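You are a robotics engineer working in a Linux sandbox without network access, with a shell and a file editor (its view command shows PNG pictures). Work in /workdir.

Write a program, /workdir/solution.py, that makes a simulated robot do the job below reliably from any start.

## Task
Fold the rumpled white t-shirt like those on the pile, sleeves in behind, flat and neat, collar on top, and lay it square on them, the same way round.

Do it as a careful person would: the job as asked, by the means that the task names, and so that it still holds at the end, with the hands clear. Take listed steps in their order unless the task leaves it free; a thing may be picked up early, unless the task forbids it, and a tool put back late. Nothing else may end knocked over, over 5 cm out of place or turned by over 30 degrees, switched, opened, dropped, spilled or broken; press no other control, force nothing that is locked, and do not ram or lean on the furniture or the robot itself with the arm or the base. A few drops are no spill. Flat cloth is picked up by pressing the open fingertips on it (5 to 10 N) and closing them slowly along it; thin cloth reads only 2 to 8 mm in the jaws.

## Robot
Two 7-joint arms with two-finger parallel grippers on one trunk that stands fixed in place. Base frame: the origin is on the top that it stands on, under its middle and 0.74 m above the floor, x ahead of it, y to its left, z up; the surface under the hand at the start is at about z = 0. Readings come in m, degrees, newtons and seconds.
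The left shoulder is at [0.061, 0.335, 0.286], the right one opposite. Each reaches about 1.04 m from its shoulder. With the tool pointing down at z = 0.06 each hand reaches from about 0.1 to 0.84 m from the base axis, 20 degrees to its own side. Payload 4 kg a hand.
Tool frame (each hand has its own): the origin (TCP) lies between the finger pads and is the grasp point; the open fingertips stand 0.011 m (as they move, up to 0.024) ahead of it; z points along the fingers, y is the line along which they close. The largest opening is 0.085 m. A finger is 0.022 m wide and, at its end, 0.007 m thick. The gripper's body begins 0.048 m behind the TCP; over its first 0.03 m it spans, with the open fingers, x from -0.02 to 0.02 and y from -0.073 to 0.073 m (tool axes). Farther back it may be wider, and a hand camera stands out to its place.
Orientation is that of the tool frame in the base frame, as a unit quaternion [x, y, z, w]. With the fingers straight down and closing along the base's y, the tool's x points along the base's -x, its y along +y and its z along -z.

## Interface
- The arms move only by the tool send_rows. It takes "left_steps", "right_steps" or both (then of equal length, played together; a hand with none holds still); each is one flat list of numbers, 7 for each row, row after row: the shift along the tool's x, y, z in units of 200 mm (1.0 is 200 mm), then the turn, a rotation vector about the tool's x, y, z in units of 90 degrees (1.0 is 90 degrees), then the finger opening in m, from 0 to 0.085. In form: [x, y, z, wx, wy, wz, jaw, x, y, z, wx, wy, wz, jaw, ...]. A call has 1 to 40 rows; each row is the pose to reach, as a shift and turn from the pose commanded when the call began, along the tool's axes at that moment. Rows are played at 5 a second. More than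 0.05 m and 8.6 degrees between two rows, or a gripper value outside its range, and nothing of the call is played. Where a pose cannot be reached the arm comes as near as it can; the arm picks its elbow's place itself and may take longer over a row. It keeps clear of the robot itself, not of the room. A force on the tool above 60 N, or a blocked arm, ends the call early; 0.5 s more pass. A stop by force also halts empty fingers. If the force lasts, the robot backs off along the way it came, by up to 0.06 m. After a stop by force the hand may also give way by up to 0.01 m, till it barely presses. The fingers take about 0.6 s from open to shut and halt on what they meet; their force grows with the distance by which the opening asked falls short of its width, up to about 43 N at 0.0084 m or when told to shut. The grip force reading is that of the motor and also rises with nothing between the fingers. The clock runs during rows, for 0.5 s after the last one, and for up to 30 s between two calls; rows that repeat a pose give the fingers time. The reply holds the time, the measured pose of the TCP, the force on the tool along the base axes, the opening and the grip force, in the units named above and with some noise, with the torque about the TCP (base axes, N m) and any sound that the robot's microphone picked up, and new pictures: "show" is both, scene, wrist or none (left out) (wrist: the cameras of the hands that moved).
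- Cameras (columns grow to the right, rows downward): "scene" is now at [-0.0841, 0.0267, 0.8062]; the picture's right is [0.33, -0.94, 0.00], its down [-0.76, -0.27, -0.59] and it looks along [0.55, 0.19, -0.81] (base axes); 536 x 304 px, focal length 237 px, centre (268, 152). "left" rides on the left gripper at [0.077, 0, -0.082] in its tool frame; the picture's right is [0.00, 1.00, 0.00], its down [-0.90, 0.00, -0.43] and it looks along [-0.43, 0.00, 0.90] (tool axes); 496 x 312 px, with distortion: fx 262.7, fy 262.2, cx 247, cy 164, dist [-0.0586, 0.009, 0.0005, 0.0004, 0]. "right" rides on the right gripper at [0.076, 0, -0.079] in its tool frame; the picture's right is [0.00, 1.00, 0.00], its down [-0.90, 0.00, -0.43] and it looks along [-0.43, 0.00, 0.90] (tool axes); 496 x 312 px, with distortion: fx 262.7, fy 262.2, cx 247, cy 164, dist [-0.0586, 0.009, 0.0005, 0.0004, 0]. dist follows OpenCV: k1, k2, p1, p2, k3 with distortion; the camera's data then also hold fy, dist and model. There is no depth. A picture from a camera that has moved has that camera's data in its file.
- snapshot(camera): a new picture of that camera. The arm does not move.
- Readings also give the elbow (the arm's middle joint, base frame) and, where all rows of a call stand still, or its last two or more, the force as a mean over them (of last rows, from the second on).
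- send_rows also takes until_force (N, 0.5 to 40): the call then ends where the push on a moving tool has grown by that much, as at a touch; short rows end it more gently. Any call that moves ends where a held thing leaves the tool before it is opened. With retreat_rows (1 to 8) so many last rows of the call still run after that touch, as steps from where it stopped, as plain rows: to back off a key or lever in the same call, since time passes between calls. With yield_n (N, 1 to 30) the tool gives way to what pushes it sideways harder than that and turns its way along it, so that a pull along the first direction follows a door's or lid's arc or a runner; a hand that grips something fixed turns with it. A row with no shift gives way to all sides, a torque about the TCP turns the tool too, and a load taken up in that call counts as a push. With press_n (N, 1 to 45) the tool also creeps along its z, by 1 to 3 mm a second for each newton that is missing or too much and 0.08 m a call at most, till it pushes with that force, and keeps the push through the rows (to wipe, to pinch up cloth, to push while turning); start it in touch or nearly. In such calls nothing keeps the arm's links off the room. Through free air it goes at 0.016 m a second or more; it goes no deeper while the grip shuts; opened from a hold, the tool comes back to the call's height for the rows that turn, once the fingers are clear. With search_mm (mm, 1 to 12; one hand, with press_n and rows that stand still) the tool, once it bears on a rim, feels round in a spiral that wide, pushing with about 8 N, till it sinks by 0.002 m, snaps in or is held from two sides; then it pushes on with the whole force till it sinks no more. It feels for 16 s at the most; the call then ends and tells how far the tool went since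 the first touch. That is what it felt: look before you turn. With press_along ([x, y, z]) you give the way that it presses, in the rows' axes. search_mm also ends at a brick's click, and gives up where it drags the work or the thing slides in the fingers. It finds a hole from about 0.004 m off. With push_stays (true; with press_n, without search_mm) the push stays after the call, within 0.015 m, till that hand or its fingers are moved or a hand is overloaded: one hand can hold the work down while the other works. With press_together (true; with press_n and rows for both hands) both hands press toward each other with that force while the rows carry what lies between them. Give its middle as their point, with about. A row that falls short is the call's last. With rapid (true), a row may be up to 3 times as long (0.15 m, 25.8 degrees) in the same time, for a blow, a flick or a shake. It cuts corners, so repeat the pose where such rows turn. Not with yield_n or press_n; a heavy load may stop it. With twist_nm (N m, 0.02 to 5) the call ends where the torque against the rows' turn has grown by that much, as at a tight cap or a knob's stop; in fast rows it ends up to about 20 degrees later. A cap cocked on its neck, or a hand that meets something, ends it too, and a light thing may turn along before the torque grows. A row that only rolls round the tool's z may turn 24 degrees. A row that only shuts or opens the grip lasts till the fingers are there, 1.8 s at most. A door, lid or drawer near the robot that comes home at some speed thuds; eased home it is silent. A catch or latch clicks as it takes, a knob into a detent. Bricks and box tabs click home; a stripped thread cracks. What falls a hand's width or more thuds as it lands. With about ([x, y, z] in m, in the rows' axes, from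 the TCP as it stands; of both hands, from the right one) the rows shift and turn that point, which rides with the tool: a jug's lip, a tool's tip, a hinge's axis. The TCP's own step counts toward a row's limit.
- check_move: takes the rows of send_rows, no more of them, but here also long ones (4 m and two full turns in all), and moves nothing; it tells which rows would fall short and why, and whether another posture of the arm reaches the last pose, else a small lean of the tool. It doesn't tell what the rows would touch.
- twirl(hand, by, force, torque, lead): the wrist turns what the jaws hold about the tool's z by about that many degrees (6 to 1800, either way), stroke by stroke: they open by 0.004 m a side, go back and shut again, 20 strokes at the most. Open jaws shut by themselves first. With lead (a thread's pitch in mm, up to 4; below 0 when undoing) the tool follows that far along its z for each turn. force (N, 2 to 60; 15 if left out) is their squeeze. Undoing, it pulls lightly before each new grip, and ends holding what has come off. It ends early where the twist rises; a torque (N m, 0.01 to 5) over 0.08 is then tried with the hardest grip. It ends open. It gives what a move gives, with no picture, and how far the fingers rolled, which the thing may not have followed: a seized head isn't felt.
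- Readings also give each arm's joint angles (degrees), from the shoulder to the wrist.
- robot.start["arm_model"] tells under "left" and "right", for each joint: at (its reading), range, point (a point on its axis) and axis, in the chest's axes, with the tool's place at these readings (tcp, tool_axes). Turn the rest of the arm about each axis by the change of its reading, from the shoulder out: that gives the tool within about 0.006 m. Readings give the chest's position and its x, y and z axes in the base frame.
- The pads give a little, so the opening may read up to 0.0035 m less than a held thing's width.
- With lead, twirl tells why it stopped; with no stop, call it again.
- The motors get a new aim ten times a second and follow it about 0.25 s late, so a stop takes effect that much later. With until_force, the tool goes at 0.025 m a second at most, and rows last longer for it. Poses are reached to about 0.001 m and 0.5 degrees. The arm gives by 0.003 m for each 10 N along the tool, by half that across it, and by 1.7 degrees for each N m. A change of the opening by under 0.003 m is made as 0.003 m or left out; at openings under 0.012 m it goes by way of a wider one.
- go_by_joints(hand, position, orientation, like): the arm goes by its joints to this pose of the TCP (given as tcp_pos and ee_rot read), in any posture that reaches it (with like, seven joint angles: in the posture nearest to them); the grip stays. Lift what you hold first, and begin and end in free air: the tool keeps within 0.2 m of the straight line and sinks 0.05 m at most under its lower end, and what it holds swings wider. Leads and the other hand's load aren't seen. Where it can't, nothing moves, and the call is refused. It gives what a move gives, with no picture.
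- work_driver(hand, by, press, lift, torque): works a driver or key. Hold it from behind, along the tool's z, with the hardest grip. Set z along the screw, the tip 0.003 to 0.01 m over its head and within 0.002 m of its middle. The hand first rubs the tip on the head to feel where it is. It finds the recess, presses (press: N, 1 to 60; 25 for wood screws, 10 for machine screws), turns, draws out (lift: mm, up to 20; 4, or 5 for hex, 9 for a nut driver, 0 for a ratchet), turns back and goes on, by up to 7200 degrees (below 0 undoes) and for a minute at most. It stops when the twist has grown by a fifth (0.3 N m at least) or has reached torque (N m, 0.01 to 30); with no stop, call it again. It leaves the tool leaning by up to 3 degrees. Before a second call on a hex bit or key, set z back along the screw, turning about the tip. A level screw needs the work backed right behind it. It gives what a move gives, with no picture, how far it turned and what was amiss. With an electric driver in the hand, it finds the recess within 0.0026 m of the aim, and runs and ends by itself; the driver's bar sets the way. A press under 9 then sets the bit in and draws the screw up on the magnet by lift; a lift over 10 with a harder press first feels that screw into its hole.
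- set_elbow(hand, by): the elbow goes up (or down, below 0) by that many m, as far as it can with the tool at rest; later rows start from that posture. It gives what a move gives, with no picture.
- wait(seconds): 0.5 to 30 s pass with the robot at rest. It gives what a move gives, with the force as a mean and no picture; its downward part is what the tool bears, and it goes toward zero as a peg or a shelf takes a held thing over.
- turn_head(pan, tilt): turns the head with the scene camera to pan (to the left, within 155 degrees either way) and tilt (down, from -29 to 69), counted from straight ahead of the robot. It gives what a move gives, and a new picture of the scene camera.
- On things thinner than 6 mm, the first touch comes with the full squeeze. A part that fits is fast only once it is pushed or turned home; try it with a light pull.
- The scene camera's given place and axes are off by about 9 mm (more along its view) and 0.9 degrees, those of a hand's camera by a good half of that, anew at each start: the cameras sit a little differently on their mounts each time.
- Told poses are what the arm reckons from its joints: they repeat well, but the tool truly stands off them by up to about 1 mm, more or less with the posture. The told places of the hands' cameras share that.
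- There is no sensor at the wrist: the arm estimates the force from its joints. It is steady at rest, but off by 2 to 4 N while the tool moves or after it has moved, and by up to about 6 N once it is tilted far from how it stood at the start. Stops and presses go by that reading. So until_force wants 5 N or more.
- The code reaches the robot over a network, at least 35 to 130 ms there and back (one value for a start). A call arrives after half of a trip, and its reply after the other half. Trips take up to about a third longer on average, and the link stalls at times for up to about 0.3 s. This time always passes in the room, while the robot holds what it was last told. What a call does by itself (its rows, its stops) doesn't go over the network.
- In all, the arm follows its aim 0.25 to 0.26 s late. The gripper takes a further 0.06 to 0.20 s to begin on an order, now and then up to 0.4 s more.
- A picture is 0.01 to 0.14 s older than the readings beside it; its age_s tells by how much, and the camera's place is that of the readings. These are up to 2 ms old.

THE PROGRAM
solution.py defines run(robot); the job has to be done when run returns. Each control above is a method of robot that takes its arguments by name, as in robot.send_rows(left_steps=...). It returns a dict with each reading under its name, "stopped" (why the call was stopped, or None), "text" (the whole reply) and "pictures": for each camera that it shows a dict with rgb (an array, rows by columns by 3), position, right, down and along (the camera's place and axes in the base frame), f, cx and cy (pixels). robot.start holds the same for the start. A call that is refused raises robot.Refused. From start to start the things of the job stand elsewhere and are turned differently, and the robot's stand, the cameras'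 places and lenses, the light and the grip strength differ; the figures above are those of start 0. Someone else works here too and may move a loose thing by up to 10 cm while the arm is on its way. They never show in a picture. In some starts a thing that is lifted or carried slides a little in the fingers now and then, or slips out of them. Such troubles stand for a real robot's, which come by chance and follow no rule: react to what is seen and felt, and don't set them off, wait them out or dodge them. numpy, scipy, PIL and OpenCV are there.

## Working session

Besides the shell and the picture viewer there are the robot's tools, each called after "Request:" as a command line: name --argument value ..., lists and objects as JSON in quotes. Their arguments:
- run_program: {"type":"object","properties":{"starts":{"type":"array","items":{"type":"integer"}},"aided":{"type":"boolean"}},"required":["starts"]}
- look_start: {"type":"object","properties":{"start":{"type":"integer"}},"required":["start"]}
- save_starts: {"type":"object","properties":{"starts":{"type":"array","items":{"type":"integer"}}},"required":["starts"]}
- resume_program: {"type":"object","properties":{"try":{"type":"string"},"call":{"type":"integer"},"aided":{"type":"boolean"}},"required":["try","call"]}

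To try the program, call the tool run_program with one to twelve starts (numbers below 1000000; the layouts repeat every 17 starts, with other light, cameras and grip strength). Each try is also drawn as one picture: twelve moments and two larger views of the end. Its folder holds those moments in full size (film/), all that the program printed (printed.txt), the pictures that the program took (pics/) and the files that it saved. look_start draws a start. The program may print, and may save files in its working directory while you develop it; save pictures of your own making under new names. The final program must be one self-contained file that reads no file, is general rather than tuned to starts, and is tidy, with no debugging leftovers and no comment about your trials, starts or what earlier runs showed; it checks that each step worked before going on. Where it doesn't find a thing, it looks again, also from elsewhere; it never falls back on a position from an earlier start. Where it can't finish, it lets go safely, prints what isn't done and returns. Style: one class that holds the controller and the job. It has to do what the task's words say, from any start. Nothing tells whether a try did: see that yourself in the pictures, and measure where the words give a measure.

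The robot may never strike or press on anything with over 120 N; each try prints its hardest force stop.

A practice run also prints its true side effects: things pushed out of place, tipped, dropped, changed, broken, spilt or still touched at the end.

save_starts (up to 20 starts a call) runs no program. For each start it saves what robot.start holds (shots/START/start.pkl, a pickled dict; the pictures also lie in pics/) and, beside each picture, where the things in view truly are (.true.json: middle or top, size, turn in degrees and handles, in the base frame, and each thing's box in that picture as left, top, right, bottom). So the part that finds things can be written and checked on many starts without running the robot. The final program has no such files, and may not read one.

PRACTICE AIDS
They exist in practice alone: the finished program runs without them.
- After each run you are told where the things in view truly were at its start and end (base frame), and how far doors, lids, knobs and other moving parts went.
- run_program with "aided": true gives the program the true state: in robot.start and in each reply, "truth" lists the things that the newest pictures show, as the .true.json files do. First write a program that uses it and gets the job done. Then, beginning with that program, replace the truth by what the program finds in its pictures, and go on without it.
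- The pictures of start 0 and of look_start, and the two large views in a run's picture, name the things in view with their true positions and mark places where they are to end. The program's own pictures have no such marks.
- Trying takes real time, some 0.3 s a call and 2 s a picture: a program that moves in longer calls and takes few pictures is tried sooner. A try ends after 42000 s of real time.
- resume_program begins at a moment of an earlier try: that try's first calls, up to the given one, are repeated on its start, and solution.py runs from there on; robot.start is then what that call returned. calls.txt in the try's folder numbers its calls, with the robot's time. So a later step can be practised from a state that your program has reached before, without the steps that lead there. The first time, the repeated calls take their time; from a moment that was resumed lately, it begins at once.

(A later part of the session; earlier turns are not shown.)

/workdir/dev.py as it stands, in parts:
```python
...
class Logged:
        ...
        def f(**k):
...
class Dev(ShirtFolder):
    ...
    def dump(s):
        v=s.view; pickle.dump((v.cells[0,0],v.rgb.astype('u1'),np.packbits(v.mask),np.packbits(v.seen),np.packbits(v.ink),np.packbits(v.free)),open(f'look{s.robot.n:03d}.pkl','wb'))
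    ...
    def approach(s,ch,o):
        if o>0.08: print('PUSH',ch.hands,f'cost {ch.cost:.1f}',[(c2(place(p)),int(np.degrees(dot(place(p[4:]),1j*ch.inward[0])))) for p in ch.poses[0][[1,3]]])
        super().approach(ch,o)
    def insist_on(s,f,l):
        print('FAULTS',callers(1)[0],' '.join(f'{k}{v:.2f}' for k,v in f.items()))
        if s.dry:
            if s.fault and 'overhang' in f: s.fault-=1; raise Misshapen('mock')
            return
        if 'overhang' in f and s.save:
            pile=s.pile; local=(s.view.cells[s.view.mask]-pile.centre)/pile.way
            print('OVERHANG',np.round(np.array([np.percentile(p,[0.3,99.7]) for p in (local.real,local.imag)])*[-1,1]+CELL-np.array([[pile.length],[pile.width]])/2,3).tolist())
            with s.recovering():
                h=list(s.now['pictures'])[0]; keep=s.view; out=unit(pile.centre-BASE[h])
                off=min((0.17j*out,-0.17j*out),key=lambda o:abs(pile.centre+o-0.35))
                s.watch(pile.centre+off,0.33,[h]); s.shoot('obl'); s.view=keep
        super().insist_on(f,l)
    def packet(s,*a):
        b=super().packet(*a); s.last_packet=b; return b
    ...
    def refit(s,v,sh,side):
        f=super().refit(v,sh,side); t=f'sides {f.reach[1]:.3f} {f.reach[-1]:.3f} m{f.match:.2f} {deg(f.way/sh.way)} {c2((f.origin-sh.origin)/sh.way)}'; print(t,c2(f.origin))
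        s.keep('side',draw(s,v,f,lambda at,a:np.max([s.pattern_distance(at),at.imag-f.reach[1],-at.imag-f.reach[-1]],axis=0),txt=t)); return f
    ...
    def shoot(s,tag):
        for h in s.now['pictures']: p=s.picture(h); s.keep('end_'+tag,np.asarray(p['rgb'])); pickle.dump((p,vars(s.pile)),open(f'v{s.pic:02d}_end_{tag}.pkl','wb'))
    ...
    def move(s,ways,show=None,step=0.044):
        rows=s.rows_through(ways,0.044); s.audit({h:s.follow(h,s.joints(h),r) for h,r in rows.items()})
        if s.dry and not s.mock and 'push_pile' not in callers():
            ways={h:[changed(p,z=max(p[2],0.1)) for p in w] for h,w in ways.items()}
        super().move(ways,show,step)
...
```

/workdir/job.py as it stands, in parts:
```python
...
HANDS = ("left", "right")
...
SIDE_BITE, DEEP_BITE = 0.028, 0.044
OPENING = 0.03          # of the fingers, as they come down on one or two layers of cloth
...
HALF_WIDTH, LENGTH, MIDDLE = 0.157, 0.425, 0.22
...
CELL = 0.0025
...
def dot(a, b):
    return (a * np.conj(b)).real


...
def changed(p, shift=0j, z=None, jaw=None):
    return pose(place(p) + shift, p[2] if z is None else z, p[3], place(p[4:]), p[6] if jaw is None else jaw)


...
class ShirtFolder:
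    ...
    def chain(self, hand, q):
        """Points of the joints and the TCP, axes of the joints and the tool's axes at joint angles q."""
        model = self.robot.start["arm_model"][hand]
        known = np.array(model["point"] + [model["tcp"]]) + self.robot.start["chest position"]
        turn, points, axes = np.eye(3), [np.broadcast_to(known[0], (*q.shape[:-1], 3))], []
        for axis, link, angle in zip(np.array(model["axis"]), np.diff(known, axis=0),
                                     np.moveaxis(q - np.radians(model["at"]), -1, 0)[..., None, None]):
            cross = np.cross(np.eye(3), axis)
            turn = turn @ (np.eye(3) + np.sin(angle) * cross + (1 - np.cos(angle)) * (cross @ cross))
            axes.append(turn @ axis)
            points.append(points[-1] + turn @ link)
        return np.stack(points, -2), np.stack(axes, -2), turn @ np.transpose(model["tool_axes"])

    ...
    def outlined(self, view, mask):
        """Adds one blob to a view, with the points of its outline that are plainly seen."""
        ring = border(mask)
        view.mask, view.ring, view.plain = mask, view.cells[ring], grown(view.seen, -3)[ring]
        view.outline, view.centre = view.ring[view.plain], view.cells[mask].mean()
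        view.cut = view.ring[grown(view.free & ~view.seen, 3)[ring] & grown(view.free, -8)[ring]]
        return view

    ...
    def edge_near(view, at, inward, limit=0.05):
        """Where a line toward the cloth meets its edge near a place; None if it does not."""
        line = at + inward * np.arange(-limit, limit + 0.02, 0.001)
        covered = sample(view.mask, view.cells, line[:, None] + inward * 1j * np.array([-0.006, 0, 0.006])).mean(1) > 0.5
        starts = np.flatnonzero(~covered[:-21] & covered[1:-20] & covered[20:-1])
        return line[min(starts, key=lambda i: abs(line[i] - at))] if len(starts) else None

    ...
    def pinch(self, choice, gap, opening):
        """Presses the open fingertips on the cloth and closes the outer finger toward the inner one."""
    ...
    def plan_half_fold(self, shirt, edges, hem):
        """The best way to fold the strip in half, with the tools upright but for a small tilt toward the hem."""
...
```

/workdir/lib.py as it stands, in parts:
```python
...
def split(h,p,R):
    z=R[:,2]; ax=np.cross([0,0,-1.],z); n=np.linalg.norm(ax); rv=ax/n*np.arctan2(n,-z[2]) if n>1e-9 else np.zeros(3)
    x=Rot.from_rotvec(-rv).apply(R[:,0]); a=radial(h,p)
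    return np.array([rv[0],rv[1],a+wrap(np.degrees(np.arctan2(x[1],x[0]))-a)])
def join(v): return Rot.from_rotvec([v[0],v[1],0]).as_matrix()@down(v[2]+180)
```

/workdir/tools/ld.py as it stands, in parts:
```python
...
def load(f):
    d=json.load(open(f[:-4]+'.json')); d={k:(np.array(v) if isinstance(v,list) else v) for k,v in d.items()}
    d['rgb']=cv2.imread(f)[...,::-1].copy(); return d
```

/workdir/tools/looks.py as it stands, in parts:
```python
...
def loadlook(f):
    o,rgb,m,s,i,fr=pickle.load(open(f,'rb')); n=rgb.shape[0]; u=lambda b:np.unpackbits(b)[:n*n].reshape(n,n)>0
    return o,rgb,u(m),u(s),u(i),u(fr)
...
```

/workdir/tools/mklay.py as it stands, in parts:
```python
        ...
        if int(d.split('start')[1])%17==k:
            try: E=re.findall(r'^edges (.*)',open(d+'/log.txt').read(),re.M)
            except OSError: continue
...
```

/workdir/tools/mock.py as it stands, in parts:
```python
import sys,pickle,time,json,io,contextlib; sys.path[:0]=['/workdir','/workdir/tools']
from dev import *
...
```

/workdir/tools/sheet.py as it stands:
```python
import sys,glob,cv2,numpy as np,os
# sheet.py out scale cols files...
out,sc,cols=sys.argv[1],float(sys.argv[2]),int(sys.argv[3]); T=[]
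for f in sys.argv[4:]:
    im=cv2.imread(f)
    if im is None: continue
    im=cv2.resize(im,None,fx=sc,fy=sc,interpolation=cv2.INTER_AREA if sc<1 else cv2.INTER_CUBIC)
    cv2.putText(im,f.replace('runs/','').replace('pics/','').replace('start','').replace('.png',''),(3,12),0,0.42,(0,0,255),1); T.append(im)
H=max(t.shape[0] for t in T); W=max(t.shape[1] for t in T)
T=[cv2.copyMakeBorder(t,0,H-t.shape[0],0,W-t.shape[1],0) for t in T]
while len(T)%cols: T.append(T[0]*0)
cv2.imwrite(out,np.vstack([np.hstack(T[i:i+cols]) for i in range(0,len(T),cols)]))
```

```bash
cd /workdir && grep -n "CALIB\|^pile \|FELT\|^edges" runs/022_start422/log.txt | head; awk '/^\[118\]/,/^\[146\]/' runs/022_start422/log.txt | cut -c1-220 | head -90; sed -n 125,140p runs/022_start422/calls.txt | cut -c1-160; ls runs/022_start422 | head -60 | tr '\n' ' '
```

```text
7:edges [(46, 0.975, False), (136, 0.325, False), (-134, 0.815, True), (-44, 0.505, True)]
14:edges [(46, 0.975, False), (136, 0.325, False), (-134, 0.815, True), (-44, 0.493, True)]
24:edges [(46, 0.953, False), (136, 0.325, False), (-134, 0.815, True), (-44, 0.493, True)]
39:pile (0.562,0.581) -49 0.222x0.187 top 0.027
61:CALIB left [-0.0002  0.0037]
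74:CALIB right [ 0.0035 -0.0091]
90:FELT 0.027 -> 0.0374
[118] t=385.0 real=10 go_by_joints travel<shoot_from<watch<look
     r [0.188, 0.154, 0.3] F[1.6, -0.8, -1.7] w0.0294 g0.2 q[73, 27, -3, 73, 1, 80, -1]
[119] t=388.3 real=5 go_by_joints travel<shoot_from<watch<look
     l [0.387, 0.481, 0.3] F[1.0, 0.4, -0.9] w0.0304 g0.0 q[-24, 8, 1, 99, 0, 73, 0]
[120] t=389.8 real=2 go_by_joints travel<shoot_from<watch<look
     r [0.324, 0.134, 0.458] F[1.1, -0.2, -0.8] w0.0294 g0.1 q[61, 17, 1, 61, -1, 83, 1]
[121] t=391.2 real=3 1 move<shoot_from<watch<look
     r [0.323, 0.134, 0.458] F[-0.4, 0.3, -0.4] w0.0851 g0.1 q[61, 17, 1, 61, 0, 82, 0]
LOOK (0.378,0.150) area 0.103 cut 0
   TRUE {'centre': [0.357, 0.144, 0.008], 'corners': [[0.414, 0.387, 0.005], [0.161, 0.08, 0.002], [0.37, -0.058, 0.006], [0.602, 0.231, 0.002]], 'top_z': 0.042, 'own_corners': [[0.441, 0.355, 0.01], [0.591, 0.233, 0.01]
sides 1.000 0.089 m0.93 -1 (0.000,0.000) (0.485,0.328)
HANDLE fold_sides cost 0.0 total 0.0 {'left': ['(0.559,0.223)', 0, '(0.498,0.276)', 0, 0], 'right': ['(0.394,-0.012)', 0, '(0.282,0.069)', 0, 0]}
[122] t=395.1 real=5 go_by_joints travel<approach<handle<fold_sides
     r [0.409, -0.026, 0.124] F[-0.4, 0.4, -1.1] w0.0851 g0.0 q[42, 32, 2, 98, -1, 49, 9]
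[123] t=399.0 real=5 go_by_joints travel<approach<handle<fold_sides
     l [0.574, 0.208, 0.124] F[0.4, 0.0, 0.3] w0.0304 g0.0 q[14, 40, 1, 84, 0, 56, -62]
[124] t=400.4 real=3 1 move<approach<handle<fold_sides
     l [0.575, 0.209, 0.126] F[0.5, 0.6, 0.3] w0.0304 g0.0 q[14, 40, 1, 84, 0, 56, -62]
     r [0.41, -0.026, 0.126] F[-0.7, -0.4, -1.1] w0.0294 g0.0 q[42, 32, 1, 99, -1, 49, 9]
[126] t=403.4 real=41 11 move<go<pinch<handle
     l [0.561, 0.222, 0.026] F[1.1, -0.4, 4.1] w0.0035 g10.1 q[12, 47, 1, 93, -1, 40, -60]
     r [0.395, -0.012, 0.027] F[2.6, 0.0, 4.7] w0.0032 g9.2 q[44, 42, 1, 103, -1, 34, 7]
[127] t=407.0 real=66 13 move<handle<fold_sides<fold_and_stack
     l [0.481, 0.29, 0.124] F[0.1, 0.3, -2.1] w0.0294 g0.2 q[6, 28, 1, 107, 0, 45, -54]
     r [0.264, 0.079, 0.121] F[0.9, 2.0, -1.6] w0.0301 g0.0 q[64, 32, 2, 100, -1, 48, -14]
[128] t=411.4 real=7 go_by_joints travel<shoot_from<watch<look
     l [0.387, 0.481, 0.3] F[-0.6, 0.1, -0.7] w0.0294 g0.0 q[-22, 8, 3, 99, -1, 73, 1]
[129] t=415.0 real=5 go_by_joints travel<shoot_from<watch<look
     r [0.379, 0.153, 0.463] F[0.1, 1.3, -1.8] w0.0301 g0.1 q[56, 32, 0, 36, 0, 100, 0]
[130] t=416.4 real=3 1 move<shoot_from<watch<look
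     r [0.379, 0.153, 0.463] F[0.2, 0.8, -1.8] w0.0851 g0.1 q[56, 32, 0, 36, 0, 100, 0]
LOOK (0.348,0.172) area 0.075 cut 0
   TRUE {'centre': [0.337, 0.16, 0.009], 'corners': [[0.415, 0.387, 0.005], [0.16, 0.089, 0.008], [0.279, -0.035, 0.007], [0.549, 0.277, 0.009]], 'top_z': 0.042, 'own_corners': [[0.441, 0.354, 0.01], [0.503, 0.305, 0.022
sides 0.091 0.089 m0.95 0 (-0.000,-0.001) (0.484,0.330)
HANDLE fold_in_half cost 3.3 total 13.7 {'right': ['(0.188,0.107)', 13, '(0.330,0.271)', 0, 9], 'left': ['(0.297,0.006)', 9, '(0.444,0.173)', 0, 6]}
DRAG 0.1
[131] t=429.9 real=17 go_by_joints travel<approach<handle<fold_in_half
     r [0.176, 0.089, 0.124] F[0.2, -1.6, -2.1] w0.0851 g0.1 q[78, 28, -3, 108, 15, 42, 48]
[132] t=433.7 real=6 go_by_joints travel<approach<handle<fold_in_half
     l [0.284, -0.011, 0.124] F[0.6, 0.7, 0.0] w0.0294 g0.1 q[44, 38, -24, 95, 17, 65, -33]
[133] t=435.1 real=3 1 move<approach<handle<fold_in_half
     l [0.285, -0.012, 0.126] F[0.0, 0.8, -0.1] w0.0467 g0.0 q[44, 38, -24, 95, 18, 65, -33]
     r [0.176, 0.089, 0.125] F[0.2, -1.5, -0.7] w0.0461 g0.0 q[79, 28, -3, 108, 15, 43, 46]
[135] t=438.5 real=49 13 move<go<pinch<handle
     l [0.296, 0.005, 0.028] F[-2.7, -1.0, 5.0] w0.0058 g20.3 q[45, 43, -18, 107, 25, 42, -39]
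     r [0.188, 0.108, 0.029] F[-1.0, -3.0, 4.3] w0.0045 g30.5 q[85, 43, 3, 105, 21, 35, 39]
   audit ['handle', 'fold_in_half', 'fold_and_stack']: left 0.0@0 right 2.6@3 clash 1.0@11 of 22
[136] t=444.1 real=116 22 move<handle<fold_in_half<fold_and_stack
     l [0.476, 0.205, 0.124] F[-0.4, 1.3, -1.4] w0.0304 g0.0 q[9, 34, -20, 101, 24, 54, -1]
     r [0.358, 0.306, 0.122] F[-0.8, -0.3, 0.2] w0.0304 g0.1 q[67, 61, -4, 40, 11, 75, 68]
[137] t=447.2 real=10 go_by_joints travel<shoot_from<watch<pile_has_moved
     l [0.518, 0.559, 0.317] F[0.0, 0.3, 0.9] w0.0304 g0.1 q[-27, 15, 0, 90, 0, 56, 0]
[138] t=451.4 real=5 go_by_joints travel<shoot_from<watch<pile_has_moved
     r [0.412, 0.024, 0.3] F[-0.3, 1.2, -1.6] w0.0304 g0.1 q[45, 27, 0, 73, 0, 80, 0]
[139] t=452.9 real=3 1 move<shoot_from<watch<pile_has_moved
     l [0.518, 0.559, 0.317] F[-0.1, 0.2, 0.8] w0.0851 g0.1 q[-27, 15, 0, 90, 0, 56, 0]
pilebox ['pile_has_moved', 'stack'] (0.559,0.579) -49 0.216x0.182 z 0.032 fill 0.93 [([0.561, 0.576, 0.031], -139.0), ([0.568, 0.569, 0.01], -141.0)]
[140] t=455.6 real=3 go_by_joints travel<shoot_from<watch<look
     r [0.326, 0.134, 0.317] F[1.8, 0.3, -0.5] w0.0304 g0.1 q[58, 18, -2, 86, 1, 57, -1]
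[141] t=456.9 real=2 1 move<shoot_from<watch<look
     r [0.326, 0.134, 0.317] F[1.5, 0.4, -1.7] w0.0851 g0.0 q[58, 18, -3, 86, 1, 57, 0]
LOOK (0.367,0.194) area 0.034 cut 0
   TRUE {'centre': [0.369, 0.194, 0.014], 'corners': [[0.352, 0.325, 0.005], [0.243, 0.167, 0.017], [0.396, 0.068, 0.013], [0.491, 0.233, 0.007]], 'top_z': 0.058, 'own_corners': [[0.386, 0.29, 0.01], [0.431, 0.262, 0.016
packet 0.198x0.181 fill 0.91 (0.368,0.194) 56
FAULTS packet pleats2.00 bulges0.38 middle0.74 corners0.66 size0.91
not good enough: the folded shirt is not neat (pleats)
[142] t=459.8 real=4 go_by_joints travel<shoot_from<watch<look
     r [0.188, 0.154, 0.3] F[-0.2, -0.6, -0.4] w0.0851 g0.1 q[74, 27, -2, 72, 1, 81, -1]
[143] t=461.5 real=2 go_by_joints travel<shoot_from<watch<look
     r [0.344, 0.154, 0.458] F[0.6, 0.2, -0.5] w0.0851 g0.0 q[59, 22, -1, 55, 0, 84, 0]
[144] t=462.3 real=2 1 move<shoot_from<watch<look
     r [0.344, 0.154, 0.458] F[0.6, 0.1, -0.4] w0.0851 g0.1 q[59, 22, -1, 55, 0, 84, 0]
LOOK (0.367,0.195) area 0.036 cut 0
   TRUE {'centre': [0.369, 0.194, 0.014], 'corners': [[0.352, 0.325, 0.005], [0.243, 0.167, 0.017], [0.396, 0.068, 0.013], [0.491, 0.233, 0.007]], 'top_z': 0.058, 'own_corners': [[0.386, 0.29, 0.01], [0.431, 0.262, 0.016
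flat m0.27 e11.6 shainf (0.160,0.430) -68
crease m0.48 e5.5 [1.52 0.01]
pairs 
HANDLE draw_out cost 0.4 total -4.1 {'left': ['(0.449,0.223)', 0, '(0.360,-0.125)', -145, 0]}
   audit ['travel', 'approach', 'handle']: left 0.0@0 right 2.2@24 clash 0.0@0 of 25
   audit ['travel', 'approach', 'handle']: left 0.0@0 right 2.2@0 clash 0.0@0 of 25
[145] t=466.6 real=5 go_by_joints travel<approach<handle<draw_out
     r [0.188, 0.154, 0.3] F[-0.1, -0.1, -0.8] w0.0851 g0.1 q[74, 27, -2, 73, 1, 80, -1]
[146] t=468.6 real=2 go_by_joints travel<approach<handle<draw_out
125 400.5 s check_move
126 403.4 s send_rows
127 407.0 s send_rows
128 411.4 s go_by_joints
129 415.0 s go_by_joints
130 416.4 s send_rows
131 429.9 s go_by_joints
132 433.7 s go_by_joints
133 435.1 s send_rows
134 435.3 s check_move
135 438.5 s send_rows
136 444.1 s send_rows
137 447.2 s go_by_joints
138 451.4 s go_by_joints
139 452.9 s send_rows
140 455.6 s go_by_joints
calls.txt film film.png log.txt look026.pkl look050.pkl look065.pkl look081.pkl look098.pkl look111.pkl look121.pkl look130.pkl look141.pkl look144.pkl look158.pkl look172.pkl look185.pkl look195.pkl look206.pkl look218.pkl look229.pkl look239.pkl look244.pkl look252.pkl look260.pkl look262.pkl look266.pkl look275.pkl look292.pkl look307.pkl look320.pkl look337.pkl look347.pkl look362.pkl look385.pkl look396.pkl look406.pkl look416.pkl look426.pkl look435.pkl look444.pkl look456.pkl look460.pkl look464.pkl look469.pkl look473.pkl look475.pkl look490.pkl look505.pkl look523.pkl look536.pkl look549.pkl look564.pkl look577.pkl look591.pkl pics printed.txt solution.py v01_draw_out.png v02_draw_out.png 
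```

```bash
cd /workdir && sed -n 566,660p job.py && sed -n 786,800p job.py && sed -n 841,920p job.py
```

```text
    def hiders(self, camera):
        """Balls that stand for the parts of the robot that a camera may see."""
        balls = [STAND[STAND[:, 2] < 0.6] + [0, 0, 0, 0.008]]
        for hand in HANDS:
            p = self.pose_of(hand)
            x, z = tool_axes(p)
            joints = [vector(BASE[hand], SHOULDER_Z), np.array(self.now[hand + "_elbow"]), p[:3] - HAND * z]
            links = [np.linspace(a, b, 10) for a, b in zip(joints, joints[1:])]
            if hand == camera:
                y, width = np.cross(z, x), self.now[hand + "_grip_width"]
                balls += [[[*(p[:3] + side * y * (width / 2 + out) + ahead * z), radius]] for side in (1, -1)
                          for ahead, out, radius in ((0.012, 0.004, 0.017), (-0.005, 0.007, 0.019),
                                                     (-0.022, 0.012, 0.022), (-0.04, 0.018, 0.026))]
            else:
                links += [np.linspace(joints[2], p[:3] - 0.03 * z, 8), [p[:3] + 0.06 * x - 0.1 * z]]
            balls += [np.c_[link, np.full(len(link), 0.068)] for link in links]
        return np.concatenate(balls)

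    def picture(self, camera):
        """The newest picture of a camera, with the camera's place corrected."""
        picture, (right, down) = self.now["pictures"][camera], self.camera_shifts.get(camera, (0, 0))
        return {**picture, "position": np.dot([1, right, down], [picture[name] for name in ("position", "right", "down")])}

    @staticmethod
    def flattened(picture, cells, z):
        """A picture as it maps onto a level plane, and where it reaches."""
        rays = vector(cells, z) - picture["position"]
        depth = np.maximum(rays @ picture["along"], 1e-3)
        x, y = rays @ picture["right"] / depth, rays @ picture["down"] / depth
        k1, k2, p1, p2, k3 = picture.get("dist", np.zeros(5))
        r2 = np.minimum(x * x + y * y, 2.5)
        gain = 1 + r2 * (k1 + r2 * (k2 + r2 * k3))
        u = picture["cx"] + picture["f"] * (x * gain + 2 * p1 * x * y + p2 * (r2 + 2 * x * x))
        v = picture["cy"] + picture.get("fy", picture["f"]) * (y * gain + p1 * (r2 + 2 * y * y) + 2 * p2 * x * y)
        rows, columns = picture["rgb"].shape[:2]
        inside = (u > 1) & (u < columns - 2) & (v > 1) & (v < rows - 2)
        rgb = cv2.remap(np.asarray(picture["rgb"]), u.astype("f4"), v.astype("f4"), cv2.INTER_LINEAR)
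        return rgb.astype("f4"), inside

    def top_view(self, camera, cells, z=0.004, with_pile=True, bare=True):
        """The newest picture of a camera as seen from above, sorted into table (sampled where bare), cloth and print."""
        picture = self.picture(camera)
        rgb, seen = self.flattened(picture, cells, z)
        eye, balls = np.asarray(picture["position"]), self.hiders(camera)
        rays = vector(cells[1::3, 1::3], z) - eye
        along = (rays / np.linalg.norm(rays, axis=-1, keepdims=True)) @ (balls[:, :3] - eye).T
        hidden = ((along > 0) & (((balls[:, :3] - eye) ** 2).sum(1) - along ** 2 < balls[:, 3] ** 2)).any(-1)
        seen &= cv2.resize(hidden.astype("f4"), cells.shape) < 0.3
        if camera != "scene" and eye[2] > 0.35:
            self.refine_edges(picture, cells, seen)
        free = self.room(cells, with_pile) > 0.01 if self.edges else np.abs(cells) < 0.35
        off_pile = np.ones(cells.shape)
        if self.pile and with_pile:
            off_pile = box_distance(cells + (place(eye) - cells) * self.pile.top / eye[2], self.pile)
        on_pile, seen = seen & (off_pile < -0.012), seen & (off_pile > 0.008)
        logs = np.log(cv2.GaussianBlur(rgb, (0, 0), 0.7) + 4)
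        tint = logs[..., 0] - logs[..., 2] + 1.5j * (logs[..., 1] - (logs[..., 0] + logs[..., 2]) / 2)
        table = seen & free & bare if (seen & free & bare).any() else np.ones_like(seen)
        table = table & (np.abs(tint.real - np.percentile(tint.real[table], 80)) < 0.1)
        tint = tint - np.median(tint.real[table]) - 1j * np.median(tint.imag[table])
        tint[(rgb[..., 0] > 250) & (rgb[..., 2] < 242) & (np.abs(tint.real + 0.175) < 0.175) & (tint.imag > -0.05)] = 0
        tint[rgb.min(-1) > 245] = WHITE
        seen &= (logs.max(-1) > np.median(logs.max(-1)[table]) - 1.3) | ~free
        off_line = np.abs(tint - np.clip(tint.real / WHITE.real, -0.2, 1.25) * WHITE)
        return SimpleNamespace(cells=cells, rgb=rgb, tint=tint, free=free, visible=seen, seen=seen & free,
                               cloth=np.abs(tint) > 0.21, ink=off_line > 0.17, vacated=on_pile & (np.abs(tint) < 0.12),
                               slant=np.where(seen, np.abs(cells - place(eye)) / eye[2], 9))

    @staticmethod
    def merged(views):
        """One top view that has each cell from the picture that sees it best."""
        best = np.argmin([view.slant for view in views], axis=0)
        rows, columns = np.indices(best.shape)
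        return SimpleNamespace(**{name: np.array([vars(view)[name] for view in views])[best, rows, columns]
                                  for name in vars(views[0])})

    @staticmethod
    def blobs(view, least=0.004):
        """The masks of the pieces of cloth in a top view, largest first."""
        cell = abs(view.cells[1, 0] - view.cells[0, 0])
        mask = grown(grown(grown(view.cloth & view.seen, -1), 3), -2)
        labels, count = ndimage.label(ndimage.binary_fill_holes(mask))
        masks = [labels == i + 1 for i in range(count)]
        masks = [m for m in masks if m.sum() * cell ** 2 > least and grown(m, -round(0.022 / cell)).any()]
        return sorted(masks, key=lambda m: -m.sum())

    def pan_round(self, pans):
        views = []
        for pan in pans:
            self.now = self.robot.turn_head(pan=pan, tilt=58)
            views.append(self.top_view("scene", grid(0.2, 1.15, 0.005), 0.0))
        return views

    @staticmethod
    def warmth(rgb, bare):

    @staticmethod
    def box_round(view, mask, way=None):
        """The rectangle round a blob; its length runs the nearest to a given way."""
        points = view.cells[border(mask)]
        _, size, angle = cv2.minAreaRect(np.c_[points.real, points.imag].astype("f4"))
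        along = np.exp(1j * np.radians(angle + (90 if size[1] > size[0] else 0)))
        along *= 1j ** np.round(np.angle((way or along) / along) / (np.pi / 2))
        slants = np.angle(((np.roll(points, 24) - points) / along) ** 4) / 4
        along *= np.exp(1j * np.append(slants[np.abs(slants) < 0.17], 0).mean())
        local = view.cells[mask] / along
        ends = [np.percentile(part, [0.5, 99.5]) for part in (local.real, local.imag)]
        length, width = (np.ptp(end) + 2 * CELL for end in ends)
        return SimpleNamespace(centre=along * complex(ends[0].mean(), ends[1].mean()), way=along,
                               length=length, width=width, fill=mask.sum() * CELL ** 2 / (size[0] * size[1]))
    def box_in_view(self, hand, centre, z, way=None):
        """The rectangle round the cloth near a place, pile and all; None if there is none."""
        view = self.top_view(hand, grid(centre, 0.35), z, with_pile=False)
        mask = min(self.blobs(view, 0.012), key=lambda m: abs(view.cells[m].mean() - centre), default=None)
        if mask is None or abs(view.cells[mask].mean() - centre) > 0.15:
            return None
        self.view, view.z, view.with_pile = self.outlined(view, mask), z, False
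        return self.box_round(view, mask, way)

    def pile_in_view(self, hand, centre, top):
        box = self.box_in_view(hand, centre, top - 0.005)
        if not box or box.fill < 0.88 or not 0.14 < box.width < box.length < 0.35:
            return None
        ink = self.view.ink & grown(self.view.mask, -4)
        if ink.any() and dot(self.view.cells[ink].mean() - box.centre, box.way) > 0:
            box.way = -box.way
        box.top = top
        return box

    def pile_has_moved(self):
        """Measures the pile's place again."""
        pile = self.pile
        centre, way = pile.centre, pile.way
        for _ in range(2):
            last = pile.centre
            box = self.box_in_view(self.watch(last, 0.42), last, pile.top + (0.01 if self.loaded else -0.005), pile.way)
            if box and max(abs(box.length - pile.length), abs(box.width - pile.width)) < 0.02 + 0.04 * self.loaded:
                pile.way = box.way / self.load_turn
                pile.centre = box.centre - pile.way * self.load_shift
            if abs(pile.centre - last) < 0.03:
                break
        moved = abs(pile.centre - centre) + 0.15 * abs(pile.way - way) > 0.015
        if moved:
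            self.folding_places, self.pushes = None, self.pushes if self.home else None
        return moved

    def height_from(self, one, other, cells, mask):
        """The height at which two pictures of a level surface agree best; None if they agree at none."""
        heights, scores = np.arange(0.005, 0.15, 0.002), []
        for z in heights:
            a, b = (self.flattened(picture, cells, z)[0] for picture in (one, other))
            a, b = ((cv2.GaussianBlur(im, (0, 0), 1) / (cv2.GaussianBlur(im, (0, 0), 6) + 1))[mask] for im in (a, b))
            scores.append(np.corrcoef(a.ravel(), b.ravel())[0, 1])
        return heights[np.argmax(scores)] if max(scores) > max(0.6, np.median(scores) + 0.2) else None

    def outlined(self, view, mask):
        """Adds one blob to a view, with the points of its outline that are plainly seen."""
        ring = border(mask)
        view.mask, view.ring, view.plain = mask, view.cells[ring], grown(view.seen, -3)[ring]
        view.outline, view.centre = view.ring[view.plain], view.cells[mask].mean()
        view.cut = view.ring[grown(view.free & ~view.seen, 3)[ring] & grown(view.free, -8)[ring]]
        return view

    def look(self, height=0.56, z=0.004):
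        """A top view of the whole shirt, whose edges are taken to lie at z."""
        for spots in ([] if self.last_seen is None else [self.last_seen], self.likely_places()):
            for spot in spots:
                views, cells, target, view = [], grid(spot, 0.55), spot, None
                while len(views) < 3:
                    views.append(self.top_view(self.watch(target, height), cells, z))
                    if views[-1].vacated.sum() * CELL ** 2 > 0.002 and self.pile_has_moved():
                        raise Mishap("the pile has moved")
                    whole = self.merged(views)
                    masks = self.blobs(whole, 0.008)
                    if not masks:
                        break
                    view = self.outlined(whole, masks[0])
                    if len(view.cut) < 8 and abs(view.centre - spot) < 0.12 + len(views) - 1:
                        break
                    target = view.centre
                    if len(view.cut) >= 8:
                        target = (view.cut[len(view.cut) // 4] + view.cut.mean()) / 2
                if view and len(view.outline) > 40:
                    self.view, self.last_seen, view.z, view.with_pile = view, view.centre, z, True
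                    return view
        raise Stuck("the shirt was not found")

    # ------------------------------------------------------- reading the shirt

    def pattern_distance(self, at):
```

```bash
cd /workdir && cat > exp.py <<'EOF'
import sys,re,os; sys.path[:0]=['/workdir','/workdir/tools']
from dev import *
import dev
from looks import loadlook
class Shim:
    def __init__(s,r,start): s.r,s.start,s.Refused=r,start,r.Refused
    def __getattr__(s,n): return getattr(s.r,n)
def setup(robot,run,k,n):
    sys.stdout=open('log.txt','w',buffering=1)
    base=pickle.load(open(f'/workdir/shots/{k%17}/start.pkl','rb'))
    j=Dev(Shim(robot,{**{x:base[x] for x in('arm_model','chest position')},**robot.start}))
    log=open(f'/workdir/runs/{run}_start{k}/log.txt').read(); log=log[:log.index(f'\n[{n+1}] ')] if f'\n[{n+1}] ' in log else log[:log.index(f'\n[{n+2}] ')]
    j.edges=[(np.exp(1j*np.radians(a)),d,w) for a,d,w in eval(re.findall(r'^edges (.*)',log,re.M)[-1])]
    x,y,a,l,w=map(float,re.findall(r"^pilebox \['pile_in_view'.*\] \((\S+),(\S+)\) (\S+) (\S+)x(\S+) z",log,re.M)[-1])
    a0=float(re.findall(r'^pile \S+ (\S+)',log,re.M)[-1]); way=np.exp(1j*np.radians(a)); way*=np.sign(dot(way,np.exp(1j*np.radians(a0))))
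    j.pile=SimpleNamespace(centre=complex(x,y),way=way,length=l,width=w,top=float(re.findall(r'FELT \S+ -> (\S+)',log)[-1]))
    for h,v in re.findall(r'CALIB (\w+) \[(.*)\]',log):
        if len(v.split())==2: j.camera_shifts[h]=np.array(list(map(float,v.split())))
    o,rgb,m,s,i,fr=loadlook(f'/workdir/runs/{run}_start{k}/look{n:03d}.pkl'); st=np.arange(len(m))*CELL
    v=SimpleNamespace(cells=o+st[:,None]+1j*st,rgb=rgb.astype('f4'),seen=s,visible=s,ink=i,free=fr,cloth=m,z=0.004,with_pile=True)
    j.view=j.outlined(v,m); j.last_seen=v.centre
    for h in HANDS: j.jaw[h]=min(0.085,j.now[h+'_grip_width']) if j.now[h+'_grip_width']>0.02 else 0.0
    flat=re.findall(r'^flat m.* \((\S+),(\S+)\) (\S+)',log,re.M)[-1]
    r1,r2,x,y=map(float,re.findall(r'^sides (\S+) (\S+) m.*\((\S+),(\S+)\)$',log,re.M)[-1])
    shirt=SimpleNamespace(origin=complex(x,y),way=np.exp(1j*np.radians(float(flat[2]))),reach={1:r1,-1:r2})
    shirt=j.refit(v,shirt,0)
    return j,shirt
def edges_of(j,shirt,inset=0.015):
    seen=j.view; local=(seen.cells[seen.mask]-shirt.origin)/shirt.way
    hem,collar=np.percentile(local.real,[0.5,99.8])
    hem_span,span=(np.percentile(local.imag[np.abs(local.real-end)<0.06],[2,98]) for end in(hem,collar))
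    edges=[j.edge_near(seen,shirt.origin+shirt.way*(collar+1j*a),-shirt.way) for a in span+[inset,-inset]]
    return (np.array(edges)-shirt.origin)/shirt.way,hem+1j*hem_span.mean()
def result(j,shirt,drag):
    j.last_seen=shirt.origin+shirt.way*(LENGTH/4+drag); j.insist_on=lambda f,l:print('FAULTS',' '.join(f'{k}{v:.2f}' for k,v in f.items()))
    return j.packet(-shirt.way)
def first(robot,run,k,n):
    j,shirt=setup(robot,run,k,n); edges,hem=edges_of(j,shirt); print('edges',edges,hem)
    ch=j.plan_half_fold(shirt,edges,hem); pickle.dump(ch,open(f'/workdir/view/ch{k}.pkl','wb'))
    op=DEEP_BITE+0.002; j.approach(ch,op); j.shoot('hover'); j.pinch(ch,0.0005,op)
    P=dict(zip(ch.hands,ch.poses))
    j.move({h:[*p[2:-2],p[-3]] for h,p in P.items()},'wrist'); j.shoot('end')
    E={h:[changed(x,jaw=OPENING) for x in p[-3:]] for h,p in P.items()}
    j.move({h:[e[0]] for h,e in E.items()},'wrist'); j.shoot('open')
    j.move({h:[changed((e[0]+e[1])/2,z=e[0][2]+0.002)] for h,e in E.items()},'wrist'); j.shoot('half')
    j.move({h:[e[1]] for h,e in E.items()},'wrist'); j.shoot('swept')
    j.move({h:[e[2]] for h,e in E.items()},'wrist'); j.shoot('lifted')
    result(j,shirt,ch.drag)
def main(robot,f,*a,**k):
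    try: globals()[f](robot,*a,**k); print('END')
    except Exception: print(traceback.format_exc())
EOF
cat > solution.py <<'EOF'
import sys,os
sys.path.insert(0,'/workdir')
def run(robot):
    import exp
    exp.main(robot,'first','022',422,130)
EOF
cat > /tmp/t.py <<'EOF'
import sys; sys.path.insert(0,'/workdir'); import os; os.makedirs('/tmp/x',exist_ok=True); os.chdir('/tmp/x')
from exp import *
out=sys.stdout
r=SimpleNamespace(start=pickle.load(open(f'/workdir/shots/{422%17}/start.pkl','rb')),Refused=Exception)
j,shirt=setup(r,'022',422,130); e,h=edges_of(j,shirt); ch=j.plan_half_fold(shirt,e,h); sys.stdout=out
print(open('log.txt').read(),e,h,ch.drag,ch.cost,j.pile,np.round(ch.poses,3))
EOF
python3 /tmp/t.py
```

```text
sides 0.091 0.089 m0.95 0 (0.000,-0.000) (0.484,0.330)
 [0.4042592-0.07222542j 0.4082592+0.0681963j ] (0.001904611129728084-0.001458373864693066j) 0.1 3.4170114662248063 namespace(centre=(0.559+0.579j), way=np.complex128(0.6560590289905072-0.7547095802227721j), length=0.216, width=0.182, top=0.0374) [[[ 0.176  0.088  0.125  2.427  0.158  0.022  0.   ]
  [ 0.187  0.106  0.024  2.427  0.237 -0.047  0.   ]
  [ 0.124  0.029  0.032  2.427  0.158  0.022  0.   ]
  [ 0.124  0.029  0.032  2.427  0.158  0.022  0.   ]
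  [ 0.154  0.064  0.119  2.427  0.158  0.022  0.   ]
  [ 0.227  0.15   0.156  2.427  0.158  0.022  0.   ]
  [ 0.301  0.234  0.124  2.427  0.079  0.091  0.   ]
  [ 0.33   0.272  0.042  2.427  0.158  0.022  0.   ]
  [ 0.359  0.306  0.052  2.427  0.158  0.022  0.   ]
  [ 0.359  0.306  0.125  2.427  0.158  0.022  0.   ]]

 [[ 0.285 -0.011  0.125 -0.714 -0.08   0.228  0.   ]
  [ 0.297  0.006  0.024 -0.714 -0.     0.159  0.   ]
  [ 0.233 -0.071  0.032 -0.714 -0.08   0.228  0.   ]
  [ 0.233 -0.071  0.032 -0.714 -0.08   0.228  0.   ]
  [ 0.264 -0.036  0.12  -0.714 -0.08   0.228  0.   ]
  [ 0.338  0.051  0.158 -0.714 -0.     0.159  0.   ]
  [ 0.416  0.134  0.125 -0.714 -0.08   0.228  0.   ]
  [ 0.444  0.173  0.042 -0.714  0.079  0.091  0.   ]
  [ 0.474  0.206  0.052 -0.714  0.079  0.091  0.   ]
  [ 0.476  0.205  0.125 -0.714 -0.     0.159  0.   ]]]
```

Request:
resume_program --try "022_start422" --call 130 --aided true

```text
start 422: the program ran to its end; ended at 455 s after 13 calls; force stops 0; side effects: none; picture: runs/023_start422/film.png
truly, at the start (base frame, m): white printed t-shirt middle [0.326, 0.342, 0.024], its own corners (two of the hem, then the upper outer ends) [[0.347, 0.364, 0.001], [0.322, 0.362, 0.001], [0.298, 0.295, 0.001], [0.296, 0.418, 0.007]], the middle of its top edge [0.359, 0.291, 0.01], 24% lying open; folded t-shirt middle [0.561, 0.576, 0.031], turned -139.0 degrees; folded t-shirt middle [0.568, 0.569, 0.01], turned -141.0 degrees
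truly, at the end (base frame, m): white printed t-shirt middle [0.364, 0.19, 0.014], its own corners (two of the hem, then the upper outer ends) [[0.391, 0.283, 0.01], [0.434, 0.25, 0.015], [0.434, 0.158, 0.013], [0.374, 0.185, 0.008]], the middle of its top edge [0.398, 0.23, 0.033], 25% lying open; folded t-shirt middle [0.561, 0.576, 0.031], turned -139.0 degrees; folded t-shirt middle [0.568, 0.569, 0.01], turned -141.0 degrees
```

```bash
cd /workdir && cut -c1-200 runs/023_start422/log.txt | tail -42; ls runs/023_start422; python3 tools/sheet.py view/s.png 0.8 4 runs/023_start422/v*end_*.png runs/023_start422/v*packet.png
```

```text
sides 0.091 0.089 m0.95 0 (0.000,-0.000) (0.484,0.330)
edges [0.4042592-0.07222542j 0.4082592+0.0681963j ] (0.001904611129728084-0.001458373864693066j)
[1] t=429.3 real=13 go_by_joints travel<approach
     r [0.175, 0.089, 0.125] F[-0.4, 0.7, -1.1] w0.0851 g0.0 q[80, 28, -1, 108, 14, 42, 47]
[2] t=433.2 real=5 go_by_joints travel<approach
     l [0.285, -0.011, 0.125] F[-0.1, 1.3, -0.9] w0.0294 g0.0 q[44, 38, -23, 95, 17, 65, -33]
[3] t=434.6 real=2 1 move<approach
     l [0.284, -0.011, 0.125] F[-0.2, 1.1, -1.2] w0.0464 g0.0 q[44, 38, -23, 95, 17, 65, -33]
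     r [0.175, 0.088, 0.124] F[-0.2, -0.3, -0.1] w0.0461 g0.1 q[80, 28, -2, 108, 14, 42, 48]
[5] t=438.0 real=31 13 move<go<pinch
     l [0.295, 0.004, 0.028] F[-2.4, -0.6, 4.0] w0.0064 g7.4 q[45, 43, -18, 107, 25, 42, -38]
     r [0.186, 0.106, 0.029] F[-1.3, -1.4, 5.4] w0.0061 g9.9 q[85, 42, 3, 105, 21, 35, 39]
   audit []: left 0.0@0 right 2.8@3 clash 1.0@11 of 17
[6] t=442.1 real=57 17 move
     l [0.443, 0.175, 0.042] F[-1.9, 0.6, 2.5] w0.0061 g6.0 q[17, 38, -14, 114, 30, 31, -14]
     r [0.331, 0.272, 0.041] F[0.7, -0.6, 3.5] w0.0048 g30.6 q[69, 60, -2, 60, 12, 57, 64]
[7] t=443.4 real=20 1 move
     l [0.444, 0.172, 0.041] F[-2.1, 1.0, 0.5] w0.0301 g0.1 q[18, 38, -14, 114, 30, 31, -14]
     r [0.329, 0.271, 0.04] F[0.8, 0.3, -0.9] w0.0294 g0.0 q[69, 59, -2, 61, 12, 56, 63]
[8] t=444.3 real=11 1 move
     l [0.459, 0.189, 0.044] F[-0.5, 0.4, -0.6] w0.0301 g0.5 q[14, 38, -14, 112, 30, 32, -10]
     r [0.344, 0.288, 0.044] F[-1.5, -1.4, -1.5] w0.0294 g0.1 q[68, 62, -2, 53, 11, 61, 65]
[9] t=445.1 real=10 1 move
     l [0.474, 0.207, 0.053] F[-0.7, 1.0, 0.0] w0.0301 g0.1 q[10, 38, -16, 111, 30, 34, -7]
     r [0.36, 0.306, 0.051] F[-0.1, -0.4, -1.0] w0.0294 g0.1 q[67, 65, -2, 44, 11, 66, 67]
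[10] t=446.3 real=11 2 move
     l [0.476, 0.204, 0.125] F[0.2, 0.5, -0.8] w0.0301 g0.1 q[9, 33, -20, 101, 23, 54, 0]
     r [0.358, 0.306, 0.126] F[-1.8, -0.6, -0.1] w0.0294 g0.0 q[67, 61, -3, 40, 11, 75, 68]
[11] t=449.0 real=6 go_by_joints travel<shoot_from<watch<look
     l [0.544, 0.459, 0.3] F[1.1, 1.3, -1.0] w0.0301 g0.2 q[-15, 27, 0, 72, 0, 81, 0]
[12] t=453.2 real=4 go_by_joints travel<shoot_from<watch<look
     r [0.326, 0.133, 0.318] F[0.2, 2.1, -1.3] w0.0294 g0.1 q[60, 18, 0, 86, 0, 57, 0]
[13] t=454.5 real=2 1 move<shoot_from<watch<look
     r [0.326, 0.134, 0.317] F[0.3, 2.1, -1.1] w0.0851 g0.0 q[60, 18, 0, 86, 0, 57, 0]
LOOK (0.362,0.190) area 0.034 cut 0
   TRUE {'centre': [0.364, 0.19, 0.014], 'corners': [[0.359, 0.319, 0.003], [0.235, 0.18, 0.016], [0.383, 0.063, 0.017], [0.492, 0.215, 0.005]], 'top_z': 0.058, 'own_corners': [[0.391, 0.283, 0.01], [
packet 0.197x0.181 fill 0.92 (0.362,0.191) 54
FAULTS pleats0.41 bulges0.30 middle0.61 corners0.60 size0.95
END
calls.txt
film
film.png
log.txt
look013.pkl
pics
printed.txt
solution.py
v01_side.png
v02_end_hover.pkl
v02_end_hover.png
v03_end_hover.pkl
v03_end_hover.png
v04_end_end.pkl
v04_end_end.png
v05_end_end.pkl
v05_end_end.png
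v06_end_open.pkl
v06_end_open.png
v07_end_open.pkl
v07_end_open.png
v08_end_half.pkl
v08_end_half.png
v09_end_half.pkl
v09_end_half.png
v10_end_swept.pkl
v10_end_swept.png
v11_end_swept.pkl
v11_end_swept.png
v12_end_lifted.pkl
v12_end_lifted.png
v13_end_lifted.pkl
v13_end_lifted.png
v14_packet.png
```

View /workdir/view/s.png

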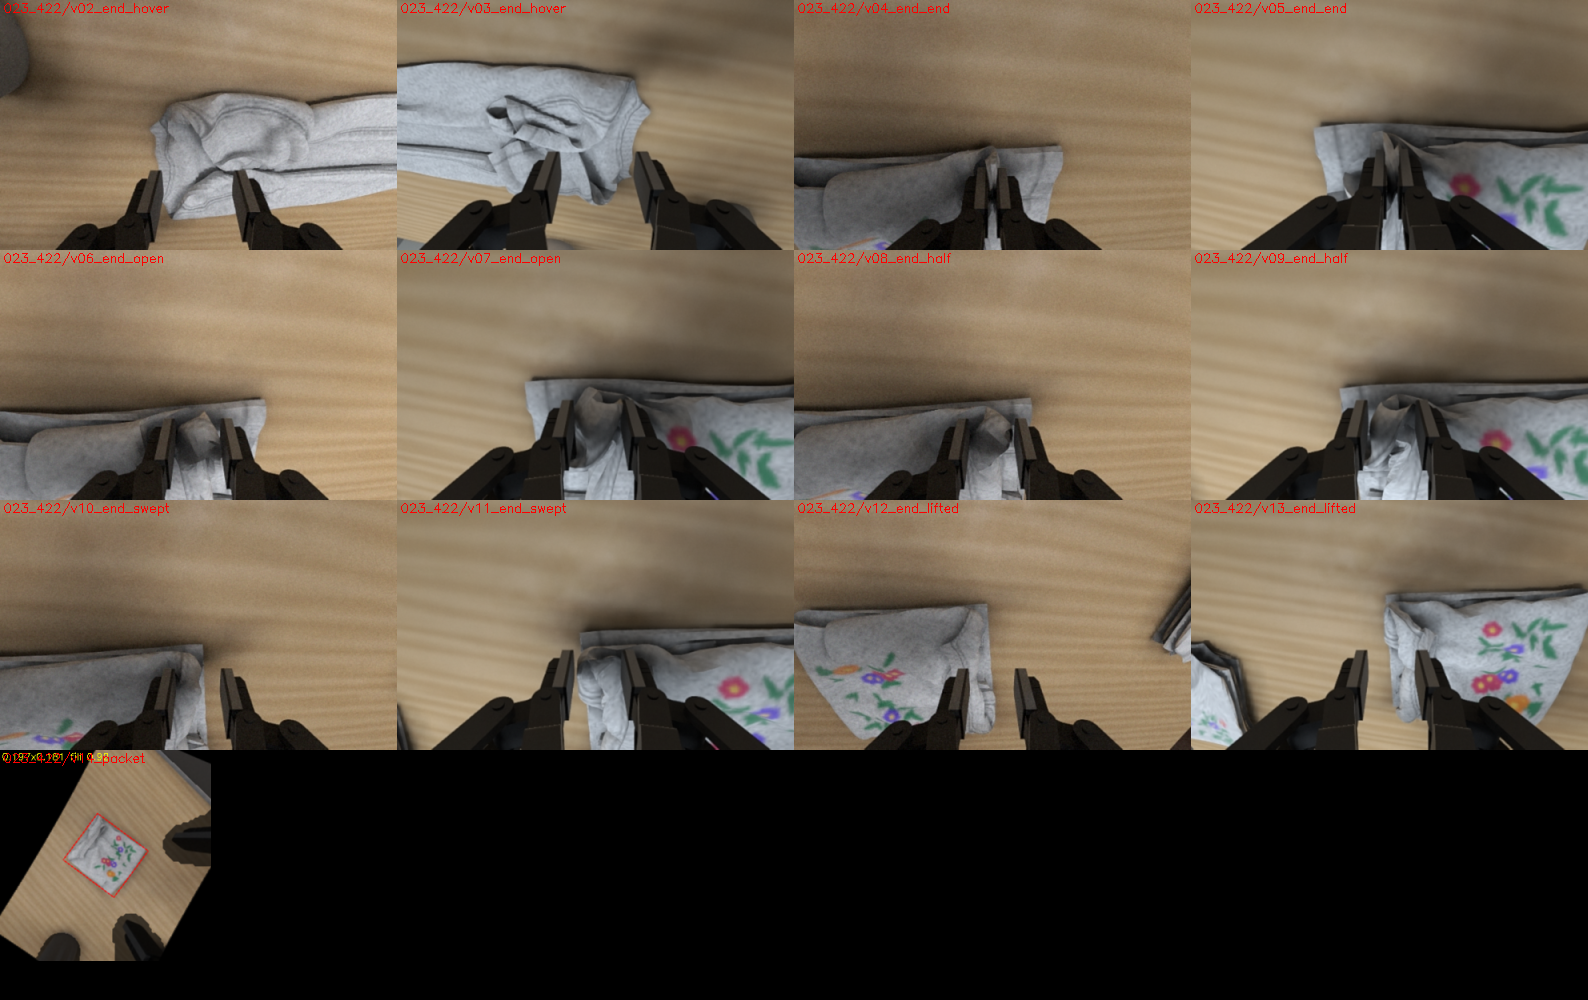

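```bash
cd /workdir && cat > tools/crop.py <<'EOF'
import sys,cv2,numpy as np
out,x0,y0,x1,y1,sc,cols=sys.argv[1],*map(int,sys.argv[2:6]),float(sys.argv[6]),int(sys.argv[7])
ims=[]
for f in sys.argv[8:]:
    im=cv2.imread(f)[y0:y1,x0:x1]; im=cv2.resize(im,None,fx=sc,fy=sc,interpolation=cv2.INTER_CUBIC)
    im=(255*(im/255.)**0.75).astype('u1'); cv2.putText(im,f.split('/')[-1][:-4],(2,12),0,0.45,(0,0,255),1); ims.append(im)
while len(ims)%cols: ims.append(ims[0]*0)
cv2.imwrite(out,np.vstack([np.hstack(ims[i:i+cols]) for i in range(0,len(ims),cols)]))
EOF
python3 tools/crop.py view/s.png 150 120 350 312 1.9 4 runs/023_start422/v0[4-9]_end*.png runs/023_start422/v1[0-3]_end*.png
```

```text
(no output)
```

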